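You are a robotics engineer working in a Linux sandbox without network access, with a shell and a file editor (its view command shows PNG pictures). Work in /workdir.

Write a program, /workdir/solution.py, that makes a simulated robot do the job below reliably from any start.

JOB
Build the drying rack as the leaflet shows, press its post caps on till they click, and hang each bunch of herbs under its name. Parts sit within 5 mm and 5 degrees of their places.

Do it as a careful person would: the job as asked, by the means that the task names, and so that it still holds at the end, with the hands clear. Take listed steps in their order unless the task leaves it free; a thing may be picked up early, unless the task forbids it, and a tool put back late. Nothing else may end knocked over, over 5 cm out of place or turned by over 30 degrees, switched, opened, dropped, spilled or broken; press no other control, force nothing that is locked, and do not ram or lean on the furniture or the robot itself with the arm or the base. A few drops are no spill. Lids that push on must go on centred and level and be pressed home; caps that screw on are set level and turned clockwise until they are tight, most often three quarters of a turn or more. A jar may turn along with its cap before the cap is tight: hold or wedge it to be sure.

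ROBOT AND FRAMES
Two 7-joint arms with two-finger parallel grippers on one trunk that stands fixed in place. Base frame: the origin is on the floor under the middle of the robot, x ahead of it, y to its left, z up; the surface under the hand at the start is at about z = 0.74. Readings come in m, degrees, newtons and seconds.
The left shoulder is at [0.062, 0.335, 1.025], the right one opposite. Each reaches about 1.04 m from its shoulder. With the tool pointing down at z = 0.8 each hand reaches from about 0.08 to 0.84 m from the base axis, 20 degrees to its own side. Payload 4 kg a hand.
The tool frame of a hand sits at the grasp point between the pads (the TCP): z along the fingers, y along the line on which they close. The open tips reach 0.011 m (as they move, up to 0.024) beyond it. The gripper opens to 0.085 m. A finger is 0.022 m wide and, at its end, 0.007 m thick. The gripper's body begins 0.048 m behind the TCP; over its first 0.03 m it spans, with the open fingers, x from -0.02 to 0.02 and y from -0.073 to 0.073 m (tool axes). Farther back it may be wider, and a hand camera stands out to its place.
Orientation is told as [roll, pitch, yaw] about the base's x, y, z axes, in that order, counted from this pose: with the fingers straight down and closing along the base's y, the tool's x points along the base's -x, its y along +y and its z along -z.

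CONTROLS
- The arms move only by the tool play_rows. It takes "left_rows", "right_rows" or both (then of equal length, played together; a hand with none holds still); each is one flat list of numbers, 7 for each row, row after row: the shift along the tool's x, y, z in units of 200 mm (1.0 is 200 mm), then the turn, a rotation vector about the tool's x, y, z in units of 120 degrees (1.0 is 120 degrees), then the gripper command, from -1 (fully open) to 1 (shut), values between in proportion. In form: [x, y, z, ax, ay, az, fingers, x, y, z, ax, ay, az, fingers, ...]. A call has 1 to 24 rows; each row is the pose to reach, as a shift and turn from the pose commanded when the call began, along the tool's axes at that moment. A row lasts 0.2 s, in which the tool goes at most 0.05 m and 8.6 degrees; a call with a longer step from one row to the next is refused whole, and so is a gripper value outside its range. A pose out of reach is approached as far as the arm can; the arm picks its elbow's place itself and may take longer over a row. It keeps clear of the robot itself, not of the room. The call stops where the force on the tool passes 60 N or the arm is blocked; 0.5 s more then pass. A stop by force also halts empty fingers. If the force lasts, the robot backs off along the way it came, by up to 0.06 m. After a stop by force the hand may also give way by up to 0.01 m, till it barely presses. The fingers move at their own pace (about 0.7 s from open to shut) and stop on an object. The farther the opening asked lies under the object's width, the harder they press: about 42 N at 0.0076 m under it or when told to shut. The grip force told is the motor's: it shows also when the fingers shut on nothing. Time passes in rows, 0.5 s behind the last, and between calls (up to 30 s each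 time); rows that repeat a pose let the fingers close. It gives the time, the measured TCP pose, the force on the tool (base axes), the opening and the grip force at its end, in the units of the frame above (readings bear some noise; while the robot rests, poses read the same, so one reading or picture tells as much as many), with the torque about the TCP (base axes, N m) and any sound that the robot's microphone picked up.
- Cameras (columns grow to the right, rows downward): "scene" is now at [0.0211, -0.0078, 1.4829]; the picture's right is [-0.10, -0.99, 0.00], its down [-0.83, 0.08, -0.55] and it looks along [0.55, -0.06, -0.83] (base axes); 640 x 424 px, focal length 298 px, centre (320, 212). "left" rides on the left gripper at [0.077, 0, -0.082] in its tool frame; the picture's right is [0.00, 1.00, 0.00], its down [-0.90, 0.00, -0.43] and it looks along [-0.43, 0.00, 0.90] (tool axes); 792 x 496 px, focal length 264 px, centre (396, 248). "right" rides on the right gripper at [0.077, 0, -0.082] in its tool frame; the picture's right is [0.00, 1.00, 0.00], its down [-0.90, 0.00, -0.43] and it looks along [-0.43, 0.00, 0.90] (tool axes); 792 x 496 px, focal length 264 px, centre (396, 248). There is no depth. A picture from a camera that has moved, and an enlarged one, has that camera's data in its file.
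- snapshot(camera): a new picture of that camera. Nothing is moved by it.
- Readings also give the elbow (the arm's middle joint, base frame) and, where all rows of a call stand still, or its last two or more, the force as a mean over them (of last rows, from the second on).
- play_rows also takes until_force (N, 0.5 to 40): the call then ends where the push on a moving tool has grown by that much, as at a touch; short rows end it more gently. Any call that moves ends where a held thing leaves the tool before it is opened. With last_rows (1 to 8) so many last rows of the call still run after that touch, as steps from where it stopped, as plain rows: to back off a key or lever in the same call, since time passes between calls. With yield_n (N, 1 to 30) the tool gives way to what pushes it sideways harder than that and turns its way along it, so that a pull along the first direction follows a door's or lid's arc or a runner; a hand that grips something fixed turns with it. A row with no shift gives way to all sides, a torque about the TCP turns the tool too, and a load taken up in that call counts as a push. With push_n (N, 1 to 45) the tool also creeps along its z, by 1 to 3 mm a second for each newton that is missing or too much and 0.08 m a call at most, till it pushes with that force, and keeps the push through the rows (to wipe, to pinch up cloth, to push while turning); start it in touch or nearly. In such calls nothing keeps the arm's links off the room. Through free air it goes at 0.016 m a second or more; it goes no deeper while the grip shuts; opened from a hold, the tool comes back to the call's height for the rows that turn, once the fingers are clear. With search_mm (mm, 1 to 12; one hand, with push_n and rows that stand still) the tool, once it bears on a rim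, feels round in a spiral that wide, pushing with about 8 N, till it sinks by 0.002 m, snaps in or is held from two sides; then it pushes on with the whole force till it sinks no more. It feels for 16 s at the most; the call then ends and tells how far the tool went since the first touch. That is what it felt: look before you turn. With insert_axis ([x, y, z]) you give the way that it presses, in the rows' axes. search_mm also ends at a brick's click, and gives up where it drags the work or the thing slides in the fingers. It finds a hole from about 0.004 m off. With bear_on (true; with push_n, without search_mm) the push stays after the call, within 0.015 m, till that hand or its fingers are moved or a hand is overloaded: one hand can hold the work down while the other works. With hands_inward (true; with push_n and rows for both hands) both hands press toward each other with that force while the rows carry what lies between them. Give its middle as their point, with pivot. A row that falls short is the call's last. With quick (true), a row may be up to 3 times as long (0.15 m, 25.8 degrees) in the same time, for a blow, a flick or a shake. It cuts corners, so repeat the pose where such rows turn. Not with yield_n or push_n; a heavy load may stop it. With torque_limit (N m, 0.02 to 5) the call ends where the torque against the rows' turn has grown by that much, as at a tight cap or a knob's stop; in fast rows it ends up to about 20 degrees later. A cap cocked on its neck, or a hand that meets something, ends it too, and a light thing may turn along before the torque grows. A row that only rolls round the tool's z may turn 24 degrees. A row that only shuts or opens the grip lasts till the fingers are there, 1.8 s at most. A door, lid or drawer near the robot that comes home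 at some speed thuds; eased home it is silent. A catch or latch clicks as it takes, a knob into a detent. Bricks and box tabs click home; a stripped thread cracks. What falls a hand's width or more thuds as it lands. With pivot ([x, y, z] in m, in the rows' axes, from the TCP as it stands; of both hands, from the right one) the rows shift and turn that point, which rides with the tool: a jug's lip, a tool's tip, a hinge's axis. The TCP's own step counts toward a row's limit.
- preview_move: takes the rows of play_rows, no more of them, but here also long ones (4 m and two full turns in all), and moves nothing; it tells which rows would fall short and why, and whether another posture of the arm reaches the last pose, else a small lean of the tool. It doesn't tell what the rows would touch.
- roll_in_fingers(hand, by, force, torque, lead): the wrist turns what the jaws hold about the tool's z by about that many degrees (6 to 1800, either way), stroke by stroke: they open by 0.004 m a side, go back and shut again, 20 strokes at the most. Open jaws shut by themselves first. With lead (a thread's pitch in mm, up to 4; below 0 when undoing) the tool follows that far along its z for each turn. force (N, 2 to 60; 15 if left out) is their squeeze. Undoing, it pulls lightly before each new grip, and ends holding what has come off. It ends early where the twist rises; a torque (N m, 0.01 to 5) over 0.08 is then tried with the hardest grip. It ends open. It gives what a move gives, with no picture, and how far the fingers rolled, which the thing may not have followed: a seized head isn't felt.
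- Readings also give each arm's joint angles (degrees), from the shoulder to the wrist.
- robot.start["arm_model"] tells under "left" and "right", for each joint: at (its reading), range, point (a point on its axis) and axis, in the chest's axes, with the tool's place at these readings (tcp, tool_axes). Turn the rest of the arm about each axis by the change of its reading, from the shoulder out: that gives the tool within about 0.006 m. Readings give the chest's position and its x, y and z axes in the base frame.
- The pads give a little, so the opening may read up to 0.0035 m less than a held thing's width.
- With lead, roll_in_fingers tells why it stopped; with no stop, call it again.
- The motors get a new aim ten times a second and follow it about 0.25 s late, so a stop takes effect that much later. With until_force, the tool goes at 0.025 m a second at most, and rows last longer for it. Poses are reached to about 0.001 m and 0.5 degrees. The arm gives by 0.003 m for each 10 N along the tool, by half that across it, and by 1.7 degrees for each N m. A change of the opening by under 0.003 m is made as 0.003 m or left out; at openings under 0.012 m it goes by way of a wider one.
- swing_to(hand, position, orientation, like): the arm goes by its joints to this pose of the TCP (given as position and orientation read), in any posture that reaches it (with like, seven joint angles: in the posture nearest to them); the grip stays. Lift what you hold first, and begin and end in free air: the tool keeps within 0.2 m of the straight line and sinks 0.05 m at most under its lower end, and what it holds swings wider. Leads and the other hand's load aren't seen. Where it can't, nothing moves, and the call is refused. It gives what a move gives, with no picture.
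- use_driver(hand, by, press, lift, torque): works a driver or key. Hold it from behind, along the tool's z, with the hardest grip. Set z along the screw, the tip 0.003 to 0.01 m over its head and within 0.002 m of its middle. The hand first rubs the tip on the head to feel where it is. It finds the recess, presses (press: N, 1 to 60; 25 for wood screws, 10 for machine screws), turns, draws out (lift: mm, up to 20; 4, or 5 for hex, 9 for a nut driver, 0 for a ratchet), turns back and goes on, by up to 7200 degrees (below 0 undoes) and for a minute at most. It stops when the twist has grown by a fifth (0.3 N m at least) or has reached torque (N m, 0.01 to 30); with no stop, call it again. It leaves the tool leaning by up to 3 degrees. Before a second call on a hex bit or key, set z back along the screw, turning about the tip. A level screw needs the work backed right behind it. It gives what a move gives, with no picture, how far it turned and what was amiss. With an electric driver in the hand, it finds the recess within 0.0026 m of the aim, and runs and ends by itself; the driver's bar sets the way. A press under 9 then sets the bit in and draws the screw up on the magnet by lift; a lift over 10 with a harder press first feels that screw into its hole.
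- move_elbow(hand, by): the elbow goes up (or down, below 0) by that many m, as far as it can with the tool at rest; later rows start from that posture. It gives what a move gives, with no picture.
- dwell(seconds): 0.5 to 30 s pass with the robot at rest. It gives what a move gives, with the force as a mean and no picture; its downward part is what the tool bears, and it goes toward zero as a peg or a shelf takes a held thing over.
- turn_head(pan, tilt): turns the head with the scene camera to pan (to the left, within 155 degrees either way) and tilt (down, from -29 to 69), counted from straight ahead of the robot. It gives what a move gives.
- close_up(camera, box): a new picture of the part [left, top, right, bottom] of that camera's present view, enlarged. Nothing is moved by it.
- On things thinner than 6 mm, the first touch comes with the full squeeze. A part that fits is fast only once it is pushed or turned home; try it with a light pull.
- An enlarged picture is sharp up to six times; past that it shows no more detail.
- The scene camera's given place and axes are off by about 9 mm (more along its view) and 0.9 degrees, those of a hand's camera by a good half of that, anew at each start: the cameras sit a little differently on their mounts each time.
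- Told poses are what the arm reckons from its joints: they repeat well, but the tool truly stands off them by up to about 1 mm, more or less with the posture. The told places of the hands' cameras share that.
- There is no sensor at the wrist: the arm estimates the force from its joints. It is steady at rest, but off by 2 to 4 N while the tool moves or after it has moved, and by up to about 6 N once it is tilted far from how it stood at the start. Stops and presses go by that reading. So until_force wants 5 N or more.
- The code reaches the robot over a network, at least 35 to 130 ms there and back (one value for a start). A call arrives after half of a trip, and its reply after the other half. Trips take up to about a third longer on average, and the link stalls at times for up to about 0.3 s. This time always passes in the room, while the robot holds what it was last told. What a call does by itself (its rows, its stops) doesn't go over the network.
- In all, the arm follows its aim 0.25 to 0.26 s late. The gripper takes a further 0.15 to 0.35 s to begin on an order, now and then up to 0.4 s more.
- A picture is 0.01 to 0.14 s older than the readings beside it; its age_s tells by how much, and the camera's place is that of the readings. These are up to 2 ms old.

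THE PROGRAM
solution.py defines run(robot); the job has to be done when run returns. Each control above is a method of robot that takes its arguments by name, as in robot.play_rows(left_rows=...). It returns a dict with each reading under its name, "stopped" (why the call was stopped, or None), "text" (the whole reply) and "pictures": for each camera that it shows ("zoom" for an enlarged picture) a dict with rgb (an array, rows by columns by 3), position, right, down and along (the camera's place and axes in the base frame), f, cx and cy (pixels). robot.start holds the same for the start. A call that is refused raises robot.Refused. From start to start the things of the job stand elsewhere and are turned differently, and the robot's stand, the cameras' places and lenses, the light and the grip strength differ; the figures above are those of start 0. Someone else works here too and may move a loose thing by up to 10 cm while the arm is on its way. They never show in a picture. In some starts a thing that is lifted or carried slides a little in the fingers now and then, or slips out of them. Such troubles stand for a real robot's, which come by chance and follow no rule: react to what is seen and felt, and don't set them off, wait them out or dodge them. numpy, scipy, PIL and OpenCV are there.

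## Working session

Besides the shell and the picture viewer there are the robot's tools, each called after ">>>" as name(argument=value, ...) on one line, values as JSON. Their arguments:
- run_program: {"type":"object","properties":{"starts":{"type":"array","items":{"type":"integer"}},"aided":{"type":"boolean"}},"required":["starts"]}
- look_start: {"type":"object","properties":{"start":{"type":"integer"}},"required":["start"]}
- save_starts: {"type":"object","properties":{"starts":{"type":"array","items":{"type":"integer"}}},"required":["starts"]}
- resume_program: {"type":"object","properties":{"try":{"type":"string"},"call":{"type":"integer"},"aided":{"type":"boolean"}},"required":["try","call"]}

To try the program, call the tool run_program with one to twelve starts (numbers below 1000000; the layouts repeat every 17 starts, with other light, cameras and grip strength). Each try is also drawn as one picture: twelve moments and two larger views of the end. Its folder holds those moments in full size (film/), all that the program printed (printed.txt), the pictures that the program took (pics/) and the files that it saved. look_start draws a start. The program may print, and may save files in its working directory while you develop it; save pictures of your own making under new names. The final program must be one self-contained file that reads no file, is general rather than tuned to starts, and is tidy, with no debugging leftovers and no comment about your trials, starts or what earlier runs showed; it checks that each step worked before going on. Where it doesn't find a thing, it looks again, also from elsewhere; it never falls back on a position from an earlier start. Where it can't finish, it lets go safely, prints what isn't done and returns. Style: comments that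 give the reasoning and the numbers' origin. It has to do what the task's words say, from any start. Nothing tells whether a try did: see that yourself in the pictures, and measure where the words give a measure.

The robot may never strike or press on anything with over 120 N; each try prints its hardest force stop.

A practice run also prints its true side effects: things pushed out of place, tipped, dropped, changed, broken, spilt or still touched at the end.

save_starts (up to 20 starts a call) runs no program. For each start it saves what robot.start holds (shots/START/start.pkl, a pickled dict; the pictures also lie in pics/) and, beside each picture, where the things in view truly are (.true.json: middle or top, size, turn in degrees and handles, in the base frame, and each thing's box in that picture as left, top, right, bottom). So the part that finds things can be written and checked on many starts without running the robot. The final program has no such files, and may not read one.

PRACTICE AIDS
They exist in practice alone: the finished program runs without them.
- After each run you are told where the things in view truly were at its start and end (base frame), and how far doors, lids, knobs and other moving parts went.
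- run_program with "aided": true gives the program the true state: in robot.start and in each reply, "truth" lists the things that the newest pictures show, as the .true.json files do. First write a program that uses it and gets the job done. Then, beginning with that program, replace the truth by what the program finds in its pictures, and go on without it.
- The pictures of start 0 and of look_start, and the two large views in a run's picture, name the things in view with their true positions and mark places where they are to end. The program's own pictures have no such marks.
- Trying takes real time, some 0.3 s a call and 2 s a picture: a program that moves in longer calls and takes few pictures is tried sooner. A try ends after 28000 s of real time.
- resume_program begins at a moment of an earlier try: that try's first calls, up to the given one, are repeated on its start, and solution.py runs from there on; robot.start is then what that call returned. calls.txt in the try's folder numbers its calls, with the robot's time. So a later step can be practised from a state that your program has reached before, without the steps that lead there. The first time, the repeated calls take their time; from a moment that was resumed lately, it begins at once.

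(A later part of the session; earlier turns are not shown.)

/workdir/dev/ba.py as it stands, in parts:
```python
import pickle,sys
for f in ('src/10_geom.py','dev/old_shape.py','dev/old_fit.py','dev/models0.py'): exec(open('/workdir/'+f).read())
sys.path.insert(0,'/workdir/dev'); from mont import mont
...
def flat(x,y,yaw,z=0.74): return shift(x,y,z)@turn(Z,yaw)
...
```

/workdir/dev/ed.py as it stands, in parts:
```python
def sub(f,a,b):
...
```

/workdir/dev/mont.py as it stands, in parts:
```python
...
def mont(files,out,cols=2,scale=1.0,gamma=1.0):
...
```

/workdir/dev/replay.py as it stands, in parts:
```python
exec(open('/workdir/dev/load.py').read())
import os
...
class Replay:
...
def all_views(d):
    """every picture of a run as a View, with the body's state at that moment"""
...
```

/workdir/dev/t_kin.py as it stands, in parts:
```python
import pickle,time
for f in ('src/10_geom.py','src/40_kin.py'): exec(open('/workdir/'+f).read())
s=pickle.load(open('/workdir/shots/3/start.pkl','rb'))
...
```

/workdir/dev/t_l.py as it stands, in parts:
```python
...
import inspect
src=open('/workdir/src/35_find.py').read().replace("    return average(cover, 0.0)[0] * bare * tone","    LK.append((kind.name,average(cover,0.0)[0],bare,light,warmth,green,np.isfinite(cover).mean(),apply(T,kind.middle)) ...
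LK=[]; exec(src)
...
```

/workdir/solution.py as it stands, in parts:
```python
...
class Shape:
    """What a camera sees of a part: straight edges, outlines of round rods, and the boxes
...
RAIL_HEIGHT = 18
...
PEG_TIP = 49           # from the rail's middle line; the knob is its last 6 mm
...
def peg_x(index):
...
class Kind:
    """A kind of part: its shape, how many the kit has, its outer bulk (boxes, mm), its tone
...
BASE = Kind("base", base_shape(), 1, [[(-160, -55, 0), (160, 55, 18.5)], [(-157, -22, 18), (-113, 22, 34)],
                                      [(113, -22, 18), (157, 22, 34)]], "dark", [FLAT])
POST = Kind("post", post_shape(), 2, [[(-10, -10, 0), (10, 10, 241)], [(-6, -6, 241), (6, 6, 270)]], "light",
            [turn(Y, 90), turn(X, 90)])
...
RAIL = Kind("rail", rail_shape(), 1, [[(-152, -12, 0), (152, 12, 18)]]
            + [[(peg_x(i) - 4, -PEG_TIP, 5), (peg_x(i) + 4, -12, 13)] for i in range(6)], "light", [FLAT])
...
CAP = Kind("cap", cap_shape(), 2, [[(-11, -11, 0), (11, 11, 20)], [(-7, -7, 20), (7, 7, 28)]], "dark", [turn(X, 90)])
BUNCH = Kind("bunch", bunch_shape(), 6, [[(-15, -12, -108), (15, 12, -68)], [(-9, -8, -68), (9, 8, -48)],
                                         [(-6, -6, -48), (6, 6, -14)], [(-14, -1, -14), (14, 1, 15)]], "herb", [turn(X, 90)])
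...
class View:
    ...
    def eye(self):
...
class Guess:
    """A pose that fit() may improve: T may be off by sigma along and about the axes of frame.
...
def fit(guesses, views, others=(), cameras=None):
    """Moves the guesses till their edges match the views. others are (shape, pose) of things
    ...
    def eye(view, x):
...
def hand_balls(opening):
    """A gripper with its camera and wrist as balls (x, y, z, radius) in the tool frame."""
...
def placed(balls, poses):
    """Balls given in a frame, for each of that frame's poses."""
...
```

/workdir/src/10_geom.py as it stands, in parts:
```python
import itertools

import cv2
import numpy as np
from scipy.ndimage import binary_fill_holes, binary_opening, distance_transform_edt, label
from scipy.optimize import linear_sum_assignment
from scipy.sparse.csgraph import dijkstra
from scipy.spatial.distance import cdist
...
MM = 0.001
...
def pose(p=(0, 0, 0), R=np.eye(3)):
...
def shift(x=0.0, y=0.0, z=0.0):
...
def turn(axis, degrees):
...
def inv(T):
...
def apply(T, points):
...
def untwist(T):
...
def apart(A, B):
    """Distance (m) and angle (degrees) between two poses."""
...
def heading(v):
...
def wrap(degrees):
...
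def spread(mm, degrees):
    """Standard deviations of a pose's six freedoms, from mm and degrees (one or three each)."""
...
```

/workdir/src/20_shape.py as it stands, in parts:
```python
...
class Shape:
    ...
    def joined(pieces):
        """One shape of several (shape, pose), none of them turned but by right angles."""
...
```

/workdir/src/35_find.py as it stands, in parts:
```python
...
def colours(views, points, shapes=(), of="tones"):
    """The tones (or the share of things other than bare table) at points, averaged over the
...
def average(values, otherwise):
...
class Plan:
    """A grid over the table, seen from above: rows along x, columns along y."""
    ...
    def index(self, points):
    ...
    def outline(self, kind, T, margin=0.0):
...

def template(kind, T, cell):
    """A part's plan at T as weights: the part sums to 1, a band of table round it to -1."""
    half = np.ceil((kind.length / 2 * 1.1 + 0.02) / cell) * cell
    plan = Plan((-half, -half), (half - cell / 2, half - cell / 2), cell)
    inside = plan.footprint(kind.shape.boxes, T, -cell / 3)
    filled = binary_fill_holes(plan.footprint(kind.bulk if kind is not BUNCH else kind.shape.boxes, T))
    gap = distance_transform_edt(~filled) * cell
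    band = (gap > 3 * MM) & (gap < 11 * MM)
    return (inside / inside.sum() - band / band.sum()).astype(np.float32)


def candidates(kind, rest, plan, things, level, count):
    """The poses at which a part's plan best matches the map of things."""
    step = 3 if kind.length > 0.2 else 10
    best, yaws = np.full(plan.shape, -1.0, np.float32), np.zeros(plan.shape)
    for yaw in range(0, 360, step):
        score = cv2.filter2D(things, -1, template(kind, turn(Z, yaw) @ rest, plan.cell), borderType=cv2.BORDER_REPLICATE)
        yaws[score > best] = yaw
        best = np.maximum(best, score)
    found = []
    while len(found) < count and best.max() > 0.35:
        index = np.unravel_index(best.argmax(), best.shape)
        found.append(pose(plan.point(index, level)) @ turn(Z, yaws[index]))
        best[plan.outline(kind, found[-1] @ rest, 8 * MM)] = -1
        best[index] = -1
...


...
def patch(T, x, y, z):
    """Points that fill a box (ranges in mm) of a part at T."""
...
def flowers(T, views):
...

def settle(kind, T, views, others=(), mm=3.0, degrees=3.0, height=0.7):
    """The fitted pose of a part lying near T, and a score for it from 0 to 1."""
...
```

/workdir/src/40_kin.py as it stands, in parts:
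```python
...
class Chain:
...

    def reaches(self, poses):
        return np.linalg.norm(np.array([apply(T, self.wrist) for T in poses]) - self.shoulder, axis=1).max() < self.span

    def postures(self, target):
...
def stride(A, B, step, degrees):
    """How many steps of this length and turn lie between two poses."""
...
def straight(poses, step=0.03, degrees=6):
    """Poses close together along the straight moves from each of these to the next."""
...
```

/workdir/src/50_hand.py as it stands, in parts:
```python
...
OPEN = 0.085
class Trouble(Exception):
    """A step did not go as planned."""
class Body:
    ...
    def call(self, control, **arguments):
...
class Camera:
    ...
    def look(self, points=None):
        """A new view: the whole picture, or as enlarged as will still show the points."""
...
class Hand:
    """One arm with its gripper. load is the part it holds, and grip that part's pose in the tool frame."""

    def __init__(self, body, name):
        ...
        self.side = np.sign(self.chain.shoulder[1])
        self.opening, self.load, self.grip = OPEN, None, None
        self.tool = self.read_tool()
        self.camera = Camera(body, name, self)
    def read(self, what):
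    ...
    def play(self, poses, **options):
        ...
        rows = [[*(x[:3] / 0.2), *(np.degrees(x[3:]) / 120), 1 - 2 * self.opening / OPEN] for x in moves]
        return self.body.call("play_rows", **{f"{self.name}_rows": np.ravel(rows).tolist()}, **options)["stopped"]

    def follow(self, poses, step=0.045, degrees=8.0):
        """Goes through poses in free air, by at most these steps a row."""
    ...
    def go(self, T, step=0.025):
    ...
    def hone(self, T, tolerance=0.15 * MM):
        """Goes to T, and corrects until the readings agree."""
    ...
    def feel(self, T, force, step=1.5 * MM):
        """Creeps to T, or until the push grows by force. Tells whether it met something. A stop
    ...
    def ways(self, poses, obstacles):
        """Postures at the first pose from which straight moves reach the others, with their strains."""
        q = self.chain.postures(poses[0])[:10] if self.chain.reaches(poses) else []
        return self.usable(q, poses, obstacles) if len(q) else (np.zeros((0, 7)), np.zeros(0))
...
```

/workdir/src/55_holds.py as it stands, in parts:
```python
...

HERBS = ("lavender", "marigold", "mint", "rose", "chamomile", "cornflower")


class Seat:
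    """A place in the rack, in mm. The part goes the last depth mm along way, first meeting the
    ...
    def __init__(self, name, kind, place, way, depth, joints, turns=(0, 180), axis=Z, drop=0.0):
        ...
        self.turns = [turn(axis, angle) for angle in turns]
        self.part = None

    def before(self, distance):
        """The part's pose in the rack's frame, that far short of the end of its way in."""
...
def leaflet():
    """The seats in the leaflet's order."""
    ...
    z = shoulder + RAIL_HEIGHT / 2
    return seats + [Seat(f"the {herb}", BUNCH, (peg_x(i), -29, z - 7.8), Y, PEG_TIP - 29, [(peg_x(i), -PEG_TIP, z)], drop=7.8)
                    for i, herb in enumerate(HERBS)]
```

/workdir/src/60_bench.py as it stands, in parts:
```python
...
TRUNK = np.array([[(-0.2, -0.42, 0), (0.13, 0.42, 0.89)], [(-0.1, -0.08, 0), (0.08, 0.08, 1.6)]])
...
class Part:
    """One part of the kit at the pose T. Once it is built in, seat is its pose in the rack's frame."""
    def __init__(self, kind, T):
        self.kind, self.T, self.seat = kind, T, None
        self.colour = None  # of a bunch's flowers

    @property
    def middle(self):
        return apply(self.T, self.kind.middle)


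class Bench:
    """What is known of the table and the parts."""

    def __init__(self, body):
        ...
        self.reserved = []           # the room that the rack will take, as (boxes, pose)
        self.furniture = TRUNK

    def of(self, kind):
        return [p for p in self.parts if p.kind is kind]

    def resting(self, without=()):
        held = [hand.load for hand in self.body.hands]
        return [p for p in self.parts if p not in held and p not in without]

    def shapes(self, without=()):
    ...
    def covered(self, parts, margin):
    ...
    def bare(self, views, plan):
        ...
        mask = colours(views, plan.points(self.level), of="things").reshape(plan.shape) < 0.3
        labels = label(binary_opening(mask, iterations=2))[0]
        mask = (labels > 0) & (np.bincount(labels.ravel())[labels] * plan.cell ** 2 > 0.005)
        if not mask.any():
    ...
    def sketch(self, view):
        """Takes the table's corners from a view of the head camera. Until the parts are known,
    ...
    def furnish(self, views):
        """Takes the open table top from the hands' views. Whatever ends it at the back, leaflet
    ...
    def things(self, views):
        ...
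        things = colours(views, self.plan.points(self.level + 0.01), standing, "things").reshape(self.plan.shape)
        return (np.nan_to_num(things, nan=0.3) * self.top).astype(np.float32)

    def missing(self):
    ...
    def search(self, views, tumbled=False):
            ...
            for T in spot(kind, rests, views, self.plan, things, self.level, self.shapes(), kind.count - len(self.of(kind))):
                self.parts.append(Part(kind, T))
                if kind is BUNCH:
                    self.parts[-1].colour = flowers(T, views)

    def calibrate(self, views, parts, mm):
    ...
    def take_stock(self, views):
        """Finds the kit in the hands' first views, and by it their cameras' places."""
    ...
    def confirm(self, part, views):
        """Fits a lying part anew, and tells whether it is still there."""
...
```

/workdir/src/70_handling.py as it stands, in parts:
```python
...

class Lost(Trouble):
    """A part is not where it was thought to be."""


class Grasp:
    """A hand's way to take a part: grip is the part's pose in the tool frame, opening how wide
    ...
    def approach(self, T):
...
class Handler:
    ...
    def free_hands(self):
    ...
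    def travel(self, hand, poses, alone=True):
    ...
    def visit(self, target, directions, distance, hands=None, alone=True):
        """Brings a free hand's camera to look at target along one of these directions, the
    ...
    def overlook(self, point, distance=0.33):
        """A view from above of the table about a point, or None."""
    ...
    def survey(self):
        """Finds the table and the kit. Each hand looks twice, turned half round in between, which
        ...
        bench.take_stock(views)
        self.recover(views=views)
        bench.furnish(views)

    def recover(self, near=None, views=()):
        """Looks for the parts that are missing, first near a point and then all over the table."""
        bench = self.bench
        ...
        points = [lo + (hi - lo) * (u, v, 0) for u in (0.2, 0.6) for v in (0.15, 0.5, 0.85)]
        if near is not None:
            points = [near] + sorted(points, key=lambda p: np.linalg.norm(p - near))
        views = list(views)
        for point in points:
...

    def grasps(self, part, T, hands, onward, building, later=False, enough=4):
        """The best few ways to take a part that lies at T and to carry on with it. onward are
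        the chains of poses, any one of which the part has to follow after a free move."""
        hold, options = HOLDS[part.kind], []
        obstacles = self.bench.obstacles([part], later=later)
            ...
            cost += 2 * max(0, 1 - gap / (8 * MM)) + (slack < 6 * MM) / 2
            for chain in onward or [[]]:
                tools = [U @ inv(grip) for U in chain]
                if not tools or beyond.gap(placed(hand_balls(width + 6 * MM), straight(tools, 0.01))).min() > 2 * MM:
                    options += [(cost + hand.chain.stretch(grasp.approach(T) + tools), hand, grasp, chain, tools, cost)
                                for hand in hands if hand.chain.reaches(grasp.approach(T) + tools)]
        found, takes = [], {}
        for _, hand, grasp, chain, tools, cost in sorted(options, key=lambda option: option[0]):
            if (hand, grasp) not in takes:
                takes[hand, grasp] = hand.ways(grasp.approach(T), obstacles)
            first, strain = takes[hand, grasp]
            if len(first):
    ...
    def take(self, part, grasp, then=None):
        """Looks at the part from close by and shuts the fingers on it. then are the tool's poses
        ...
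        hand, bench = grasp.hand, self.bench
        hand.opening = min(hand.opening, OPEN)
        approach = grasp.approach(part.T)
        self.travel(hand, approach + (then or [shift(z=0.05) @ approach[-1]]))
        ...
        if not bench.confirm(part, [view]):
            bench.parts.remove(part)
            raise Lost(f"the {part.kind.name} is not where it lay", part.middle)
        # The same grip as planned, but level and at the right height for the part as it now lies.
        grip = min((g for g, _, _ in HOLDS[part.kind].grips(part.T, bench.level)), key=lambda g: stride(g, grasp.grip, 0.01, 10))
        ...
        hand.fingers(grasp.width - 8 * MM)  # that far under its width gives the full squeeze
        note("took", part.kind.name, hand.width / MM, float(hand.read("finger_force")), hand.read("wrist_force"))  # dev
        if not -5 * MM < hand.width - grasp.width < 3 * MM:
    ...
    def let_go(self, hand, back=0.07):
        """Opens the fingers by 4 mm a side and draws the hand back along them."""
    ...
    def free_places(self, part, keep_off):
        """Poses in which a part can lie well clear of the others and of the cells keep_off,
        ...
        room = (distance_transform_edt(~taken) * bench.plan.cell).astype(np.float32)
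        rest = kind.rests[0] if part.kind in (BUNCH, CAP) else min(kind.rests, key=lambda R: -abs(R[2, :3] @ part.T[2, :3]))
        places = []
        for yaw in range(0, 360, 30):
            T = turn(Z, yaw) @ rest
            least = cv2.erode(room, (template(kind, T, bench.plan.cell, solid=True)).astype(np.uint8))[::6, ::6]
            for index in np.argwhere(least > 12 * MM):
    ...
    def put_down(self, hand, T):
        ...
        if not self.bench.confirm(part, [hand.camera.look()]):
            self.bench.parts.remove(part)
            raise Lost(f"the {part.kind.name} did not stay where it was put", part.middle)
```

View /workdir/pics/m.png

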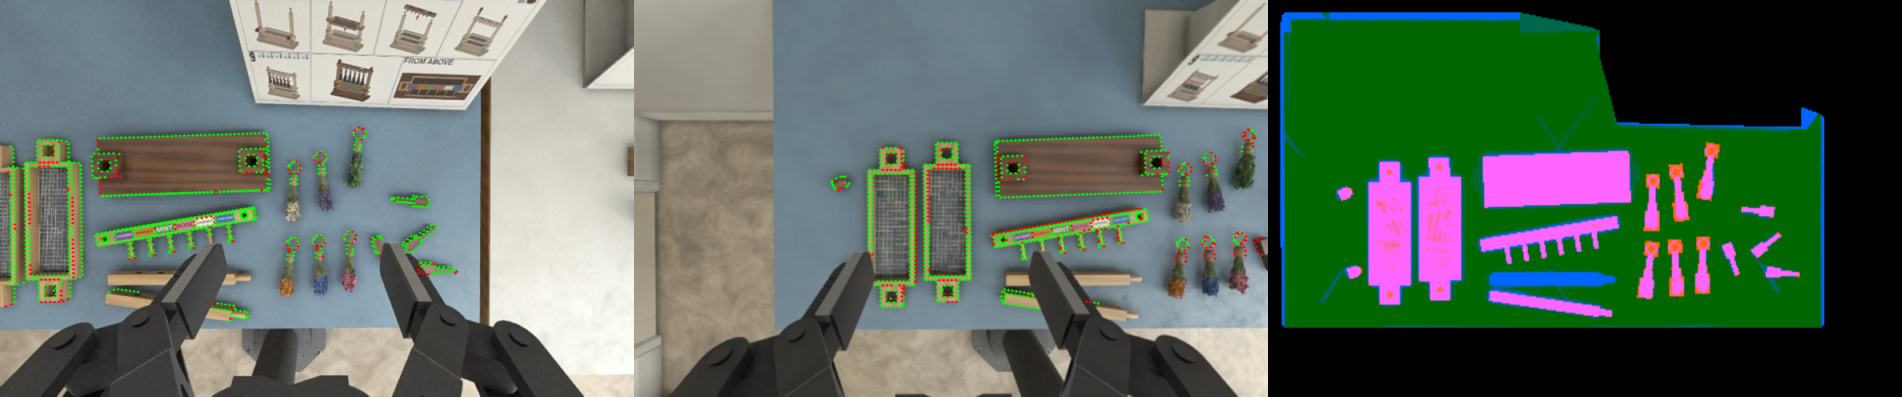

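```bash
cd /workdir/dev && python3 - <<'EOF'
from ed import sub
sub('35_find.py','''    """The poses at which a part's plan best matches the map of things."""
''','''    """The poses at which a part's plan best matches the map of things, which is NaN off the table."""
    off, things = binary_dilation(np.isnan(things), iterations=3), np.nan_to_num(things, nan=1.0)
''')
sub('35_find.py','''    found = []
    while len(found) < count''','''    found, best[off] = [], -1
    while len(found) < count''')
sub('10_geom.py','import binary_fill_holes,','import binary_dilation, binary_fill_holes,')
sub('60_bench.py','(np.nan_to_num(things, nan=0.3) * self.top).astype','np.where(self.top, np.nan_to_num(things, nan=0.3), np.nan).astype')
sub('35_find.py','''def template(kind, T, cell):
    """A part's plan at T as weights: the part sums to 1, a band of table round it to -1."""
    half = np.ceil((kind.length / 2 * 1.1 + 0.02) / cell) * cell
    plan = Plan((-half, -half), (half - cell / 2, half - cell / 2), cell)
''','''def centred(kind, cell):
    """A grid about the origin that holds a part at any turn."""
    half = np.ceil((kind.length / 2 * 1.1 + 0.02) / cell) * cell
    return Plan((-half, -half), (half - cell / 2, half - cell / 2), cell)


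def template(kind, T, cell):
    """A part's plan at T as weights: the part sums to 1, a band of table round it to -1."""
    plan = centred(kind, cell)
''')
sub('35_find.py','''def settle(''','''def labels(T, views):
    return np.array([average(colours(views, patch(T, peg_x(i) + np.array([-15, 15]), (-6, 6), (RAIL_HEIGHT,) * 2)), 0.0)
                     for i in range(6)])


def settle(''')
sub('60_bench.py','''        labels = label(binary_opening(mask, iterations=2))[0]
        mask = (labels > 0) & (np.bincount(labels.ravel())[labels] * plan.cell ** 2 > 0.005)''','''        patches = label(binary_opening(mask, iterations=2))[0]
        mask = (patches > 0) & (np.bincount(patches.ravel())[patches] * plan.cell ** 2 > 0.005)''')
sub('60_bench.py','''        self.colour = None  # of a bunch's flowers
''','''        self.colour = None    # of a bunch's flowers, or of each of the rail's labels
        self.checked = False  # for the base: whether its front has been told from its back
''')
sub('60_bench.py','''                self.parts.append(Part(kind, T))
                if kind is BUNCH:
                    self.parts[-1].colour = flowers(T, views)
''','''                part = Part(kind, T)
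                part.colour = flowers(T, views) if kind is BUNCH else labels(T, views) if kind is RAIL else None
                self.parts.append(part)
''')
sub('55_holds.py','''HERBS = ("lavender", "marigold", "mint", "rose", "chamomile", "cornflower")


''','')
sub('55_holds.py','''[Seat(f"the {herb}", BUNCH, (peg_x(i), -29, z - 7.8), Y, PEG_TIP - 29, [(peg_x(i), -PEG_TIP, z)], drop=7.8)
                    for i, herb in enumerate(HERBS)]''','''[Seat(f"the bunch for peg {i + 1}", BUNCH, (x, -29, z - 7.8), Y, PEG_TIP - 29, [(x, -PEG_TIP, z)], drop=7.8)
                    for i, x in enumerate(map(peg_x, range(6)))]''')
sub('55_holds.py','''        self.part = None

''','''
''')
sub('40_kin.py','''    def reaches(self, poses):
        return np.linalg.norm(np.array([apply(T, self.wrist) for T in poses]) - self.shoulder, axis=1).max() < self.span
''','''    def stretch(self, poses):
        """The share of the arm's length that the furthest of these poses takes."""
        return np.linalg.norm(np.array([apply(T, self.wrist) for T in poses]) - self.shoulder, axis=1).max() / self.span
''')
sub('50_hand.py','if self.chain.reaches(poses) else []','if self.chain.stretch(poses) < 1 else []')
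sub('50_hand.py','''        self.opening, self.load, self.grip = OPEN, None, None
''','''        self.opening, self.load, self.grip, self.gripped = OPEN, None, None, 0.0
''')
sub('50_hand.py','''    """One arm with its gripper. load is the part it holds, and grip that part's pose in the tool frame."""''',
'''    """One arm with its gripper. load is the part it holds, grip that part's pose in the tool
    frame, and gripped the opening that was read on it."""''')
sub('50_hand.py','''    @property
    def other(self):''','''    @property
    def emptied(self):
        """Whether its load has slipped out, so that the fingers have closed further."""
        return self.load is not None and self.width < self.gripped - 3.5 * MM

    @property
    def other(self):''')
sub('50_hand.py','''        return self.body.call("play_rows", **{f"{self.name}_rows": np.ravel(rows).tolist()}, **options)["stopped"]
''','''        stopped = self.body.call("play_rows", **{f"{self.name}_rows": np.ravel(rows).tolist()}, **options)["stopped"]
        if self.emptied:
            raise Trouble(f"the {self.load.kind.name} slipped out of the {self.name} hand")
        return stopped
''')
f='70_handling.py'
sub(f,'''class Lost(Trouble):
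    """A part is not where it was thought to be."""


''','')
sub(f,'''    def grasps(self, part, T, hands, onward, building, later=False, enough=4):
        """The best few ways to take a part that lies at T and to carry on with it. onward are
        the chains of poses, any one of which the part has to follow after a free move."""
''','''    def grasps(self, part, T, hands, onward=([],), building=False, slide=(), later=False, enough=4):
        """The best few ways to take a part that lies at T and to carry on with it: straight on
        through the poses slide, or after a free move through any one of the lists in onward."""
''')
sub(f,'''            for chain in onward or [[]]:
                tools = [U @ inv(grip) for U in chain]
                if not tools or beyond.gap(placed(hand_balls(width + 6 * MM), straight(tools, 0.01))).min() > 2 * MM:
                    options += [(cost + hand.chain.stretch(grasp.approach(T) + tools), hand, grasp, chain, tools, cost)
                                for hand in hands if hand.chain.reaches(grasp.approach(T) + tools)]
        found, takes = [], {}
        for _, hand, grasp, chain, tools, cost in sorted(options, key=lambda option: option[0]):
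            if (hand, grasp) not in takes:
                takes[hand, grasp] = hand.ways(grasp.approach(T), obstacles)
''','''            before = grasp.approach(T) + [U @ inv(grip) for U in slide]
            for chain in onward:
                tools = [U @ inv(grip) for U in chain]
                loaded = tools or before[1:]
                if beyond.gap(placed(hand_balls(width + 6 * MM), straight(loaded, 0.01))).min() > 1 * MM:
                    stretches = [hand.chain.stretch(before + tools) for hand in hands]
                    options += [(cost + 20 * max(0, stretch - 0.85), hand, grasp, chain, before, tools, cost)
                                for hand, stretch in zip(hands, stretches) if stretch < 0.99]
        found, takes = [], {}
        for _, hand, grasp, chain, before, tools, cost in sorted(options, key=lambda option: option[0]):
            if (hand, grasp) not in takes:
                takes[hand, grasp] = hand.ways(before, obstacles)
''')
sub(f,'''        hand.opening = min(hand.opening, OPEN)
''','')
sub(f,'''            bench.parts.remove(part)
            raise Lost(f"the {part.kind.name} is not where it lay", part.middle)
''','''            bench.lose(part)
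            raise Trouble(f"the {part.kind.name} is not where it lay")
''')
sub(f,'''            self.bench.parts.remove(part)
            raise Lost(f"the {part.kind.name} did not stay where it was put", part.middle)
''','''            self.bench.lose(part)
            raise Trouble(f"the {part.kind.name} did not stay where it was put")

    def lay_aside(self, part, onward, keep_off=False):
        """Moves a part to a free place from which it can later be built in by way of onward."""
        holder = [hand for hand in self.hands if hand.load is part]
        tried = []
        for T in self.free_places(part, keep_off):
            if any(stride(T, U, 0.06, 20) < 1 for U in tried):
                continue
            tried.append(T)
            down = [shift(z=0.05) @ T, T]
            if holder:
                tools, obstacles = [U @ inv(holder[0].grip) for U in down], self.bench.obstacles()
                able = obstacles.gap(placed(hand_balls(holder[0].width + 0.01), tools)).min() > 4 * MM and len(holder[0].ways(tools, obstacles)[0])
            else:
                able = self.grasps(part, part.T, self.free_hands(), [down], enough=2)
            if able and self.grasps(part, T, self.hands, onward, True, later=True, enough=1):
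                note("aside", part.kind.name, len(tried), apply(T, part.kind.middle))  # dev
                if not holder:
                    self.take(part, able[0])
                return self.put_down((holder or [able[0].hand])[0], T)
            if len(tried) > 150:
                break
        raise Trouble(f"there is no place to lay the {part.kind.name} aside")
''')
sub(f,'''        rest = kind.rests[0] if part.kind in (BUNCH, CAP) else min(kind.rests, key=lambda R: -abs(R[2, :3] @ part.T[2, :3]))
''','''        rest = pose(-part.middle * (1, 1, 0) - bench.level * Z) @ part.T
''')
sub(f,'''(template(kind, T, bench.plan.cell, solid=True)).astype(np.uint8))''','''centred(kind, bench.plan.cell).outline(kind, T).astype(np.uint8))''')
sub(f,'''    def recover(self, near=None, views=()):
        """Looks for the parts that are missing, first near a point and then all over the table."""''','''    def recover(self, views=()):
        """Looks for the parts that are missing, first where one was last and then all over the table."""''')
sub(f,'''        if near is not None:
            points = [near] + sorted(points, key=lambda p: np.linalg.norm(p - near))
''','''        if bench.last_seen is not None:
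            points = [bench.last_seen] + sorted(points, key=lambda p: np.linalg.norm(p - bench.last_seen))
''')
sub(f,'self.recover(views=views)','self.recover(views)')
sub('60_bench.py','''        self.furniture = TRUNK

''','''        self.furniture = TRUNK
        self.last_seen = None        # where the part lost last had been

    def lose(self, part):
        self.parts.remove(part)
        self.last_seen = part.middle

''')
EOF
cd .. && cat > src/75_site.py <<'EOF'
# ---------------------------------------------------------------- where the rack is built

FACING = -90  # the heading of the rack's x when its front faces the robot


def unfitness(x, y, yaw, shoulders, margin):
    """How far a place of the base is from being fit for building, in metres; 0 if it is. With
    its fingers down a hand gets a screen over the posts up to 0.7 m from its shoulder, and with
    them level it needs 0.5 m of room before the pegs."""
    reach = np.max([np.hypot(x - s[0], y - s[1]) for s in shoulders], axis=0)
    return (np.maximum(0, reach - 0.7 + margin) + np.maximum(0, 0.5 + margin - x)
            + np.maximum(0, np.radians(np.abs(wrap(yaw - FACING)) - 15) * 0.3 + 2 * margin))


def slide_path(bench, base, shoulders):
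    """Poses along which the base can slide to a fit place, over as little as may be of the other
    parts. It is the cheapest way through a lattice of places (9 mm) and headings (5 degrees)."""
    (x, y), yaw = base.T[:2, 3], heading(base.T[:, 0])
    plan, every = bench.plan, 3
    costs = 30.0 * ~bench.top
    for part in bench.resting([base]):
        gap = distance_transform_edt(~plan.outline(part.kind, part.T)) * plan.cell
        costs += (gap < 5 * MM) * (0.02 if part.kind is RAIL else 0.5) + 0.002 * (gap < 0.018)  # the rail is soon lifted
    swing = wrap(FACING - yaw)
    yaws = yaw + 5 * np.arange(np.floor(min(swing, 0) / 5) - 3, np.ceil(max(swing, 0) / 5) + 4)
    start = np.rint(plan.index((x, y))).astype(int)
    rows, columns = (np.unique(np.clip(s + every * np.arange(*span), s % every, n - 1 - (n - 1 - s) % every))
                     for s, span, n in zip(start, ((-42, 10), (-24, 25)), plan.shape))
    stamps = [centred(BASE, plan.cell).outline(BASE, turn(Z, a)).astype(np.float32) for a in yaws]
    cost = 1 + np.array([np.maximum(cv2.filter2D(costs, -1, stamp)[np.ix_(rows, columns)], 0) for stamp in stamps])
    nodes = np.arange(cost.size).reshape(cost.shape)
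    tails, heads, lengths = [], [], []
    for step in itertools.product((-1, 0, 1), repeat=3):
        if step > (0, 0, 0):
            a, b = (nodes[tuple(slice(max(0, s * d), n + min(0, s * d)) for d, n in zip(step, nodes.shape))].ravel() for s in (1, -1))
            tails, heads = tails + [a], heads + [b]
            lengths.append(np.linalg.norm(step) * (cost.flat[a] + cost.flat[b]) / 2)
    graph = csr_matrix((np.concatenate(lengths), (np.concatenate(tails), np.concatenate(heads))), shape=(cost.size,) * 2)
    first = nodes[np.abs(yaws - yaw).argmin(), np.searchsorted(rows, start[0]), np.searchsorted(columns, start[1])]
    total, before = dijkstra(graph, False, first, True)
    grid = np.meshgrid(yaws, x + (rows - start[0]) * plan.cell, y + (columns - start[1]) * plan.cell, indexing="ij")
    node = np.argmin(total + 5 * cost.ravel() + 1e5 * unfitness(grid[1], grid[2], grid[0], shoulders, 0.018).ravel())
    way = [node]
    while way[-1] != first:
        way.append(before[way[-1]])
    way = np.array([g.flat[way[::-1]] for g in grid]).T
    way[1:-1] = (way[:-2] + way[1:-1] + way[2:]) / 3
    return [shift(px, py, base.T[2, 3]) @ turn(Z, a) for a, px, py in way]


EOF
cat > src/80_build.py <<'EOF'
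# ---------------------------------------------------------------- building

class Builder(Handler):
    """Does the leaflet's steps."""

    def __init__(self, robot):
        super().__init__(robot)
        self.seats = leaflet()

    @property
    def base(self):
        return self.bench.of(BASE)[0]

    def built(self):
        return [p for p in self.bench.parts if p.seat]

    def open_seats(self):
        return [seat for seat in self.seats if seat not in [p.seat for p in self.bench.parts]]

    def set_rack(self, T):
        self.base.T = T
        for part in self.built():
            part.T = T @ part.seat.T
        self.bench.reserved = [(seat.kind.bulk, T @ seat.T) for seat in self.seats]

    def ways_in(self, seat, rack=None):
        """For each way round that a part fits its seat, its poses from 40 mm before the joint."""
        rack = self.base.T if rack is None else rack
        return [[rack @ T @ turned for T in (seat.before(seat.depth + 0.04), seat.before(0), seat.T)] for turned in seat.turns]

    def seat_for(self, part):
        """The next seat that a loose part may take."""
        if part.kind is not BUNCH:
            return next(seat for seat in self.open_seats() if seat.kind is part.kind)
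        # Each label has its herb's colour. Pairing all six at once cancels how much paler the labels are.
        bunches, weights = self.bench.of(BUNCH), (0.7, 1, 2)
        unlike = cdist(np.array([b.colour for b in bunches]) * weights, self.bench.of(RAIL)[0].colour * weights, "sqeuclidean")
        return [seat for seat in self.seats if seat.kind is BUNCH][linear_sum_assignment(unlike)[1][bunches.index(part)]]

    # ---- the base

    def find_front(self):
        """Looks for the pale lettering on the long side of the base that faces the robot more."""
        base = self.base
        if base.T[:3, 1] @ base.middle < 0:
            base.T = base.T @ turn(Z, 180)
        for _ in range(2):
            camera = self.visit(apply(base.T, (0, -0.055, 0.009)), [base.T[:3, 1] - steep * Z for steep in (1, 1.7, 2.5)], 0.2)
            if camera:
                x, z = np.meshgrid(np.arange(-45, 45, 0.5), np.arange(4, 15, 0.5))
                points = apply(base.T, np.column_stack([x.ravel(), np.full(x.size, -55), z.ravel()]) * MM)
                light = colours([camera.look(points)], points, self.bench.shapes([base]))[:, 0]
                if np.isfinite(light).mean() > 0.4:
                    contrast = np.ptp(np.nanpercentile(light, (30, 95)))
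                    note("lettering", contrast)  # dev
                    base.T, base.checked = base.T @ turn(Z, 0 if contrast > 0.4 else 180), True
                    return
            base.T = base.T @ turn(Z, 180)
        raise Trouble("neither long side of the base can be seen")

    def place_base(self):
        """Slides the base to where both arms can build on it, with its front to the robot."""
        shoulders = [hand.chain.shoulder for hand in self.hands]
        for _ in range(12):
            base = self.base
            if not base.checked:
                self.find_front()
            if unfitness(*base.T[:2, 3], heading(base.T[:, 0]), shoulders, 0) == 0:
                return self.set_rack(base.T)
            path = slide_path(self.bench, base, shoulders)
            swept = np.any([self.bench.plan.outline(BASE, T, 2 * MM) for T in straight(path, 0.01, 3)], axis=0)
            in_way = [p for p in self.bench.resting([base]) if (self.bench.covered([p], 0) & swept).any()]
            note("path", len(path), path[-1][:2, 3], heading(path[-1][:, 0]), [p.kind.name for p in in_way])  # dev
            if in_way:
                self.clear_away(min(in_way, key=lambda p: p.kind is RAIL), path[-1], swept)
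            else:
                self.slide(base, path)
        raise Trouble("the base does not get to its place")

    def clear_away(self, part, site, swept):
        """Takes a part out of the base's way. The long rail seldom has a place to go before the
        posts are off the table, so one hand keeps it till then."""
        self.bench.reserved = [(seat.kind.bulk, site @ seat.T) for seat in self.seats]
        if part.kind is not RAIL:
            return self.lay_aside(part, self.ways_in(self.seat_for(part), site), swept)
        grasps = self.grasps(part, part.T, self.hands[:1]) or self.grasps(part, part.T, self.hands[1:])
        if not grasps:
            raise Trouble("no hand can take the rail")
        self.take(part, grasps[0])

    def slide(self, base, path):
        """Draws the base along as much of the path as one grip allows. It is too heavy to be
        lifted by one end."""
        for share in (1, 0.7, 0.45, 0.25):
            stretch = [shift(z=1 * MM) @ T for T in path[:max(2, round(share * len(path)))]]
            grasps = self.grasps(base, base.T, self.free_hands(), slide=stretch)
            if grasps:
                break
        else:
            if len(self.free_hands()) == 2:
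                raise Trouble("no hand can slide the base")
            return self.free_both()
        hand, planned = grasps[0].hand, base.T
        self.take(base, grasps[0], [T @ inv(grasps[0].grip) for T in stretch])
        if apart(planned, base.T)[0] < 5 * MM:
            hand.follow([T @ inv(hand.grip) for T in stretch + [shift(z=-1 * MM) @ stretch[-1]]], 0.008, 2.0)
        self.let_go(hand)
        view = self.overlook(base.middle, 0.3)
        if not (view and self.bench.confirm(base, [view])):
            self.bench.lose(base)
            raise Trouble("the base is not where it was drawn to")

    def free_both(self):
        for hand in self.hands:
            if hand.load:
                self.lay_aside(hand.load, self.ways_in(self.seat_for(hand.load)))

    def make_room(self):
        """Moves the parts that no hand could get at once the rack stands beside them."""
        for part in self.bench.resting([self.base]):
            if part.kind is not POST and not self.grasps(part, part.T, self.hands, later=True, enough=1):
                self.lay_aside(part, self.ways_in(self.seat_for(part)))

    # ---- building a part in

    def rack_guess(self, seat, mm):
        """The guess for the rack as it stands level on the table, going by its edges near a seat."""
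        shape = Shape.joined([(BASE.shape, np.eye(4))] + [(p.kind.shape, p.seat.T) for p in self.built() if p.kind is not BUNCH])
        T = shift(*self.base.T[:2, 3], self.bench.level) @ turn(Z, heading(self.base.T[:, 0]))
        return Guess(shape, T, spread((mm, mm, 0.7), (0.15, 0.15, mm / 3)), T @ pose(seat.joints.mean(0)),
                     lambda points: cdist(points, seat.joints).min(1) < 0.1)

    def measure(self, hand, seat, watcher=None, mm=1.5):
        """Finds the held part and the rack in the same pictures, so that the cameras' errors cancel."""
        part, pads = hand.load, hand.tool @ shift(z=0.015)
        joints = apply(self.base.T, seat.joints)
        near = apply(hand.tool @ hand.grip @ inv(seat.before(seat.depth)), seat.joints)
        points = np.vstack([p + 0.035 * np.vstack([np.eye(3), -np.eye(3)]) for p in np.vstack([joints, near])])
        views = [camera.look(points) for camera in (hand.camera, watcher) if camera]
        others = self.bench.shapes([self.base] + self.built())
        best = None
        # The pads fix a part's place across them; along them it may have slid and turned.
        for slid, turned, moved in ((0.8, 1.0, mm), (4.0, 6.0, 5.0)):
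            held = Guess(part.kind.shape, hand.tool @ hand.grip, spread((slid, 0.6, slid), (0.7, turned, 0.7)), pads)
            rack = self.rack_guess(seat, moved)
            cameras = {watcher: Guess(None, np.eye(4), spread(0.7, 0.1), np.eye(4))} if watcher else {}
            fit([held, rack], [copy.copy(v) for v in views], others, cameras)
            if best is None or held.share + rack.share > best[0].share + best[1].share + 0.12:
                best = held, rack
            if min(held.share, rack.share) > 0.6:
                break
        held, rack = best
        note("measure", seat.name, held.share, rack.share, untwist(inv(pads) @ held.T @ inv(hand.tool @ hand.grip) @ pads) / spread(1, 1),  # dev
             untwist(inv(self.base.T @ pose(seat.joints.mean(0))) @ rack.T @ pose(seat.joints.mean(0))) / spread(1, 1))  # dev
        hand.grip = inv(hand.tool) @ held.T
        self.set_rack(rack.T)

    def build_in(self, hand, seat, goal):
        part = hand.load
        turned = min(seat.turns, key=lambda R: apart(self.base.T @ seat.T @ R, goal)[1])

        def tool(T):
            return self.base.T @ T @ turned @ inv(hand.grip)

        self.travel(hand, [tool(seat.before(seat.depth + 0.04)), tool(seat.before(0)), tool(seat.T)])
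        self.measure(hand, seat, mm=2.0)
        hand.go(tool(seat.before(seat.depth + 0.012)), 0.012)
        self.measure(hand, seat, mm=0.7)
        hand.hone(tool(seat.before(seat.depth + 0.003)))
        met = hand.feel(tool(seat.before(-0.001)), 7)
        short = -(apply(inv(tool(seat.before(0))), hand.tool[:3, 3]) @ tool(seat.T)[:3, :3].T) @ self.base.T[:3, :3] @ seat.way
        note("pushed", met, short / MM, hand.read("wrist_force"))  # dev
        hand.camera.look()  # dev
        if short > 2 * MM:
            raise Trouble(f"{seat.name} stops {short / MM:.0f} mm short")
        if seat.drop:
            hand.go(tool(seat.T), 0.004)
        self.let_go(hand)
        part.seat = seat
        self.set_rack(self.base.T)
        hand.camera.look()  # dev

    def fill(self, seat):
        """Takes the handiest part for a seat, and builds it in."""
        parts = [p for p in self.bench.resting() if p.kind is seat.kind and not p.seat and self.seat_for(p) is seat]
        options = [(grasp, part) for part in parts
                   for grasp in self.grasps(part, part.T, self.free_hands(), self.ways_in(seat), True)[:1]]
        if not options:
            if len(self.free_hands()) < 2:
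                self.free_both()
            else:
                self.lay_aside(parts[0], self.ways_in(seat))
            return
        grasp, part = min(options, key=lambda option: option[0].cost)
        note("fill", seat.name, grasp.hand.name, grasp.cost, part.middle)  # dev
        self.take(part, grasp)
        self.build_in(grasp.hand, seat, grasp.goal)

    def work(self):
        if not self.bench.parts:
            self.survey()
        checkpoint(self)  # dev
        if not self.built():
            self.place_base()
            self.make_room()
        while self.open_seats():
            checkpoint(self)  # dev
            seat = self.open_seats()[0]
            if seat.kind is not POST:
                self.free_both()
            self.fill(seat)


def run(robot):
    builder = Builder(robot)
    builder = resumed(builder)  # dev
    builder.work()
EOF
python3 - <<'EOF'
import sys; sys.path.insert(0,'/workdir/dev')
from ed import sub
sub('10_geom.py','import itertools\n','import copy\nimport itertools\n')
sub('10_geom.py','from scipy.sparse.csgraph','from scipy.sparse import csr_matrix\nfrom scipy.sparse.csgraph')
sub('80_build.py','''    builder = Builder(robot)
    builder = resumed(builder)  # dev
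''','''    builder = Builder(robot)
''')
EOF
cat > dev/state.py <<'EOF'
import pickle as _pk, io as _io, types as _ty, os as _os
def _get(name): return globals()[name]
def _none(): return None
class _P(_pk.Pickler):
    def persistent_id(s,o):
        if isinstance(o,Kind): return ('g',o.name.upper())
        if isinstance(o,type) and globals().get(o.__name__) is o and o.__module__==Kind.__module__: return ('g',o.__name__)
        if isinstance(o,_ty.FunctionType) and o.__module__==Kind.__module__: return ('n',)
        if type(o).__name__ in('_Proxy','Replay'): return ('r',)
class _U(_pk.Unpickler):
    def persistent_load(s,p): return globals()[p[1]] if p[0]=='g' else s.robot if p[0]=='r' else None
def dump_state(b,f):
    for c in [b.body.scene]+[h.camera for h in b.hands]: c.first.smooth=None
    b.body.reading={k:v for k,v in b.body.reading.items() if k!='pictures'}
    _P(open(f,'wb')).dump(b)
def load_state(f,robot=None):
    u=_U(open(f,'rb')); u.robot=robot; b=u.load()
    new=leaflet()
    for p in b.bench.parts:
        if p.seat: p.seat=new[b.seats.index(p.seat)]
    b.seats=new
    return b
EOF
cat > dev/tail.py <<'EOF'
import time as _tm, traceback as _tb, json as _js
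np.set_printoptions(suppress=True,precision=2,linewidth=200)
_L=[]; _S={'t':0,'pics':0,'base':0}; _F=open('notes.txt','w')
def note(*a):
    print(f'[{len(_L)+_S["base"]} {_S["t"]:.0f}s]',*[round(float(x),2) if isinstance(x,(float,np.floating)) else x for x in a],file=_F,flush=True)
class _Stop(Exception): pass
def checkpoint(b):
    n=len(_L)+_S['base']; dump_state(b,f'state_{n}.pkl'); note('CHECKPOINT',len(b.built()))
    if _CFG.get('stop') is not None and len(b.built())>=_CFG['stop'] and b.bench.reserved: raise _Stop()
def _light(r):
    r=dict(r); r['pictures']={k:{a:b for a,b in p.items() if a!='rgb'} for k,p in r.get('pictures',{}).items()}; return r
class _Proxy:
    def __init__(s,robot): s._r=robot; s.start=robot.start; s.Refused=robot.Refused
    def __getattr__(s,name):
        def f(**kw):
            try: r=getattr(s._r,name)(**kw)
            except s.Refused as e:
                _L.append((name,kw,dict(refused=str(e)))); note('REFUSED',e); raise
            _S['t']=r.get('time',_S['t']); _S['pics']+=bool(r.get('pictures'))
            _L.append((name,kw,_light(r))); return r
        return f
_run=run; _Builder=Builder
def run(robot):
    global Builder
    t0=_tm.time(); c0=_tm.process_time(); P=_Proxy(robot)
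    try:
        if _CFG.get('resume'):
            b=load_state(_CFG['resume'],P); _S['base']=int(_CFG['resume'].split('_')[-1][:-4]); b.work()
        else: _run(P)
    except _Stop: pass
    except Exception: print(_tb.format_exc()[-500:]); note(_tb.format_exc())
    finally:
        _pk.dump((_light(robot.start),_L),open('log.pkl','wb'))
        print('real',round(_tm.time()-t0),'cpu',round(_tm.process_time()-c0),'calls',len(_L),_S)
EOF
cat > dev/build.py <<'EOF'
"""build.py clean | dev [stop=N] [resume=runs/X/state_N.pkl] [extra.py]"""
import sys,glob,re,os
src=''.join(open(f).read() for f in sorted(glob.glob('/workdir/src/[0-9]*.py')))
if sys.argv[1]=='clean':
    src=''.join(l for l in src.splitlines(True) if not l.rstrip().endswith('# dev')).rstrip()+'\n'
    assert 'note(' not in src and 'checkpoint' not in src
else:
    cfg={}
    for f in sys.argv[2:]:
        if f.startswith('stop='): cfg['stop']=int(f[5:])
        elif f.startswith('resume='): cfg['resume']=os.path.abspath(f[7:]); assert os.path.exists(cfg['resume'])
        else: src+='\n\n'+open(f).read()
    src+=f'\n\n_CFG={cfg}\n'+open('/workdir/dev/state.py').read()+open('/workdir/dev/tail.py').read()
compile(src,'solution.py','exec')
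open('/workdir/solution.py','w').write(src); print(len(src.splitlines()),'lines')
EOF
echo "exec(open('/workdir/dev/state.py').read())" >> dev/load.py
cat > dev/t_plan.py <<'EOF'
exec(open('/workdir/dev/replay.py').read())
_n=note
for a in sys.argv[1:]:
    d=f'/workdir/runs/010_start{a}'
    body,V=all_views(d); B=Builder(Replay(d)); B.body=body; B.hands=body.hands; b=B.bench=Bench(body)
    note=lambda *a:None
    b.sketch(V[0]); b.take_stock(V[1:5]); b.furnish(V[1:5]); print(a,[k.name for k in b.missing()])
    dump_state(B,f'/workdir/dev/s{a}.pkl')
EOF
cd dev; python3 t_plan.py 1 7 9 & python3 t_plan.py 10 12 13; wait
```

```text
10 []
12 []
13 []
1 []
7 []
9 []
```

```bash
cd /workdir/dev && cat > t_p2.py <<'EOF'
exec(open('/workdir/dev/replay.py').read())
ims=[]
YAW={1:-98,7:-93,9:-3,10:166,12:-88,13:-91}
for a in map(int,sys.argv[1:]):
    B=load_state(f's{a}.pkl'); b=B.bench; base=B.base; sh=[h.chain.shoulder for h in B.hands]
    if abs(wrap(heading(base.T[:,0])-YAW[a]))>90: base.T=base.T@turn(Z,180)
    im=np.dstack([b.top*0.3]*3); im[b.covered(b.parts,0)]=(0.5,0.8,1)
    t=time.time(); out=[]
    while unfitness(*base.T[:2,3],heading(base.T[:,0]),sh,0)>0:
        path=slide_path(b,base,sh)
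        swept=np.any([b.plan.outline(BASE,T,2*MM) for T in straight(path,0.01,3)],axis=0)
        way=[p for p in b.resting([base]) if (b.covered([p],0)&swept).any()]
        out.append((len(path),[p.kind.name for p in way]))
        if way: b.parts.remove(min(way,key=lambda p:p.kind is RAIL)); continue
        im[swept]+=(0.3,0,0); im[b.plan.outline(BASE,path[-1])]=(0,0.7,0)
        out.append((path[-1][:2,3],round(heading(path[-1][:,0]))))
        for h in B.hands:
            out.append((h.name,[round(g.cost,1) for g in B.grasps(base,base.T,[h],slide=[shift(z=MM)@T for T in path])][:1]))
        base.T=path[-1]
    B.set_rack(base.T); print(a,round(time.time()-t,1),out); t=time.time()
    stuck=[p for p in b.resting([base]) if p.kind is not POST and not B.grasps(p,p.T,B.hands,later=True,enough=1)]
    for p in stuck: im[b.covered([p],0)]=(0,0,1)
    print('  stuck',[p.kind.name for p in stuck],round(time.time()-t,1)); t=time.time()
    res=[]
    for seat in B.seats:
        if seat.kind is RAIL and not b.of(RAIL): continue
        if seat.kind is BUNCH: parts=[p for p in b.of(BUNCH) if not p.seat][:1]
        else: parts=[p for p in b.of(seat.kind) if not p.seat]
        if not parts: continue
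        o=[(g,p) for p in parts for g in B.grasps(p,p.T,B.hands,B.ways_in(seat),True)[:1]]
        if o:
            g,p=min(o,key=lambda x:x[0].cost); res.append(f'{seat.kind.name}:{g.hand.name[0]}{g.cost:.1f}')
        else:
            p=parts[0]; res.append(f'{seat.kind.name}:--'); im[b.covered([p],0)]=(1,0,1)
        p.seat=seat; B.set_rack(base.T)
    print('  ',*res,round(time.time()-t,1))
    ims.append((np.clip(im,0,1)[::-1,::-1]*255).astype(np.uint8).copy())
mont(ims,f'/workdir/pics/m{sys.argv[1]}.png',3,1.2,1)
EOF
python3 t_p2.py 1 7 9 > /tmp/a.txt & python3 t_p2.py 10 12 13; wait; cat /tmp/a.txt; python3 mont.py ../pics/m.png 1 1 1 ../pics/m1.png ../pics/m10.png
```

```text
10 1.6 [(21, ['screen', 'rail']), (21, []), (array([0.62, 0.05]), -94), ('left', [np.float64(1.8)]), ('right', [np.float64(1.2)])]
  stuck [] 0.5
   post:r2.4 post:r2.7 key:r2.0 key:r1.6 screen:l1.4 key:r2.6 key:r2.2 rail:l4.4 cap:l1.5 cap:l1.5 bunch:r2.4 bunch:r2.7 bunch:r2.2 bunch:r3.6 bunch:r1.9 bunch:r6.0 2.2
12 1.3 [(18, ['rail', 'post', 'bunch', 'bunch']), (20, ['rail']), (21, []), (array([0.59, 0.08]), -93), ('left', [np.float64(1.5)]), ('right', [np.float64(2.5)])]
  stuck [] 0.5
   post:r2.1 key:r2.1 key:r0.9 screen:l1.2 key:r3.1 key:r5.1 screen:l1.2 cap:l1.6 cap:-- bunch:r3.1 bunch:r6.7 bunch:-- bunch:r3.0 bunch:-- bunch:-- 2.0
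13 0.8 [(8, ['rail']), (8, []), (array([0.63, 0.03]), -86), ('left', [np.float64(1.0)]), ('right', [np.float64(1.1)])]
  stuck ['key'] 0.6
   post:r2.2 post:r2.2 key:r1.7 key:r1.6 screen:l1.4 key:-- key:-- screen:l1.8 cap:l1.7 cap:l1.7 bunch:r3.5 bunch:r2.3 bunch:r2.1 bunch:r3.9 bunch:r4.6 bunch:r5.8 2.1
1 0.0 []
  stuck [] 0.6
   post:l2.9 post:r3.3 key:r1.3 key:r2.0 screen:l1.6 key:r2.1 key:r2.4 screen:r1.8 rail:r1.1 cap:l1.5 cap:l2.3 bunch:r6.1 bunch:r2.0 bunch:r2.0 bunch:r3.4 bunch:r4.5 bunch:r3.7 2.7
7 0.7 [(7, ['rail']), (7, []), (array([0.66, 0.01]), -94), ('left', [np.float64(1.2)]), ('right', [np.float64(1.3)])]
  stuck [] 0.5
   post:r2.3 post:r2.2 key:r1.8 key:r1.3 screen:l2.5 key:r2.3 key:-- screen:l4.9 cap:l1.5 cap:r2.9 bunch:r2.2 bunch:r2.2 bunch:r4.4 bunch:r4.5 bunch:r2.0 bunch:r4.2 2.1
9 1.0 [(17, []), (array([0.65, 0.01]), -83), ('left', [np.float64(0.9)]), ('right', [np.float64(2.5)])]
  stuck [] 0.5
   post:r2.6 post:l3.9 key:r1.4 key:r1.2 screen:l2.5 key:r2.3 key:-- screen:l2.5 rail:l2.6 cap:l1.6 cap:l2.3 bunch:r1.9 bunch:r1.8 bunch:r1.9 bunch:r2.7 bunch:r3.6 bunch:-- 2.3
```

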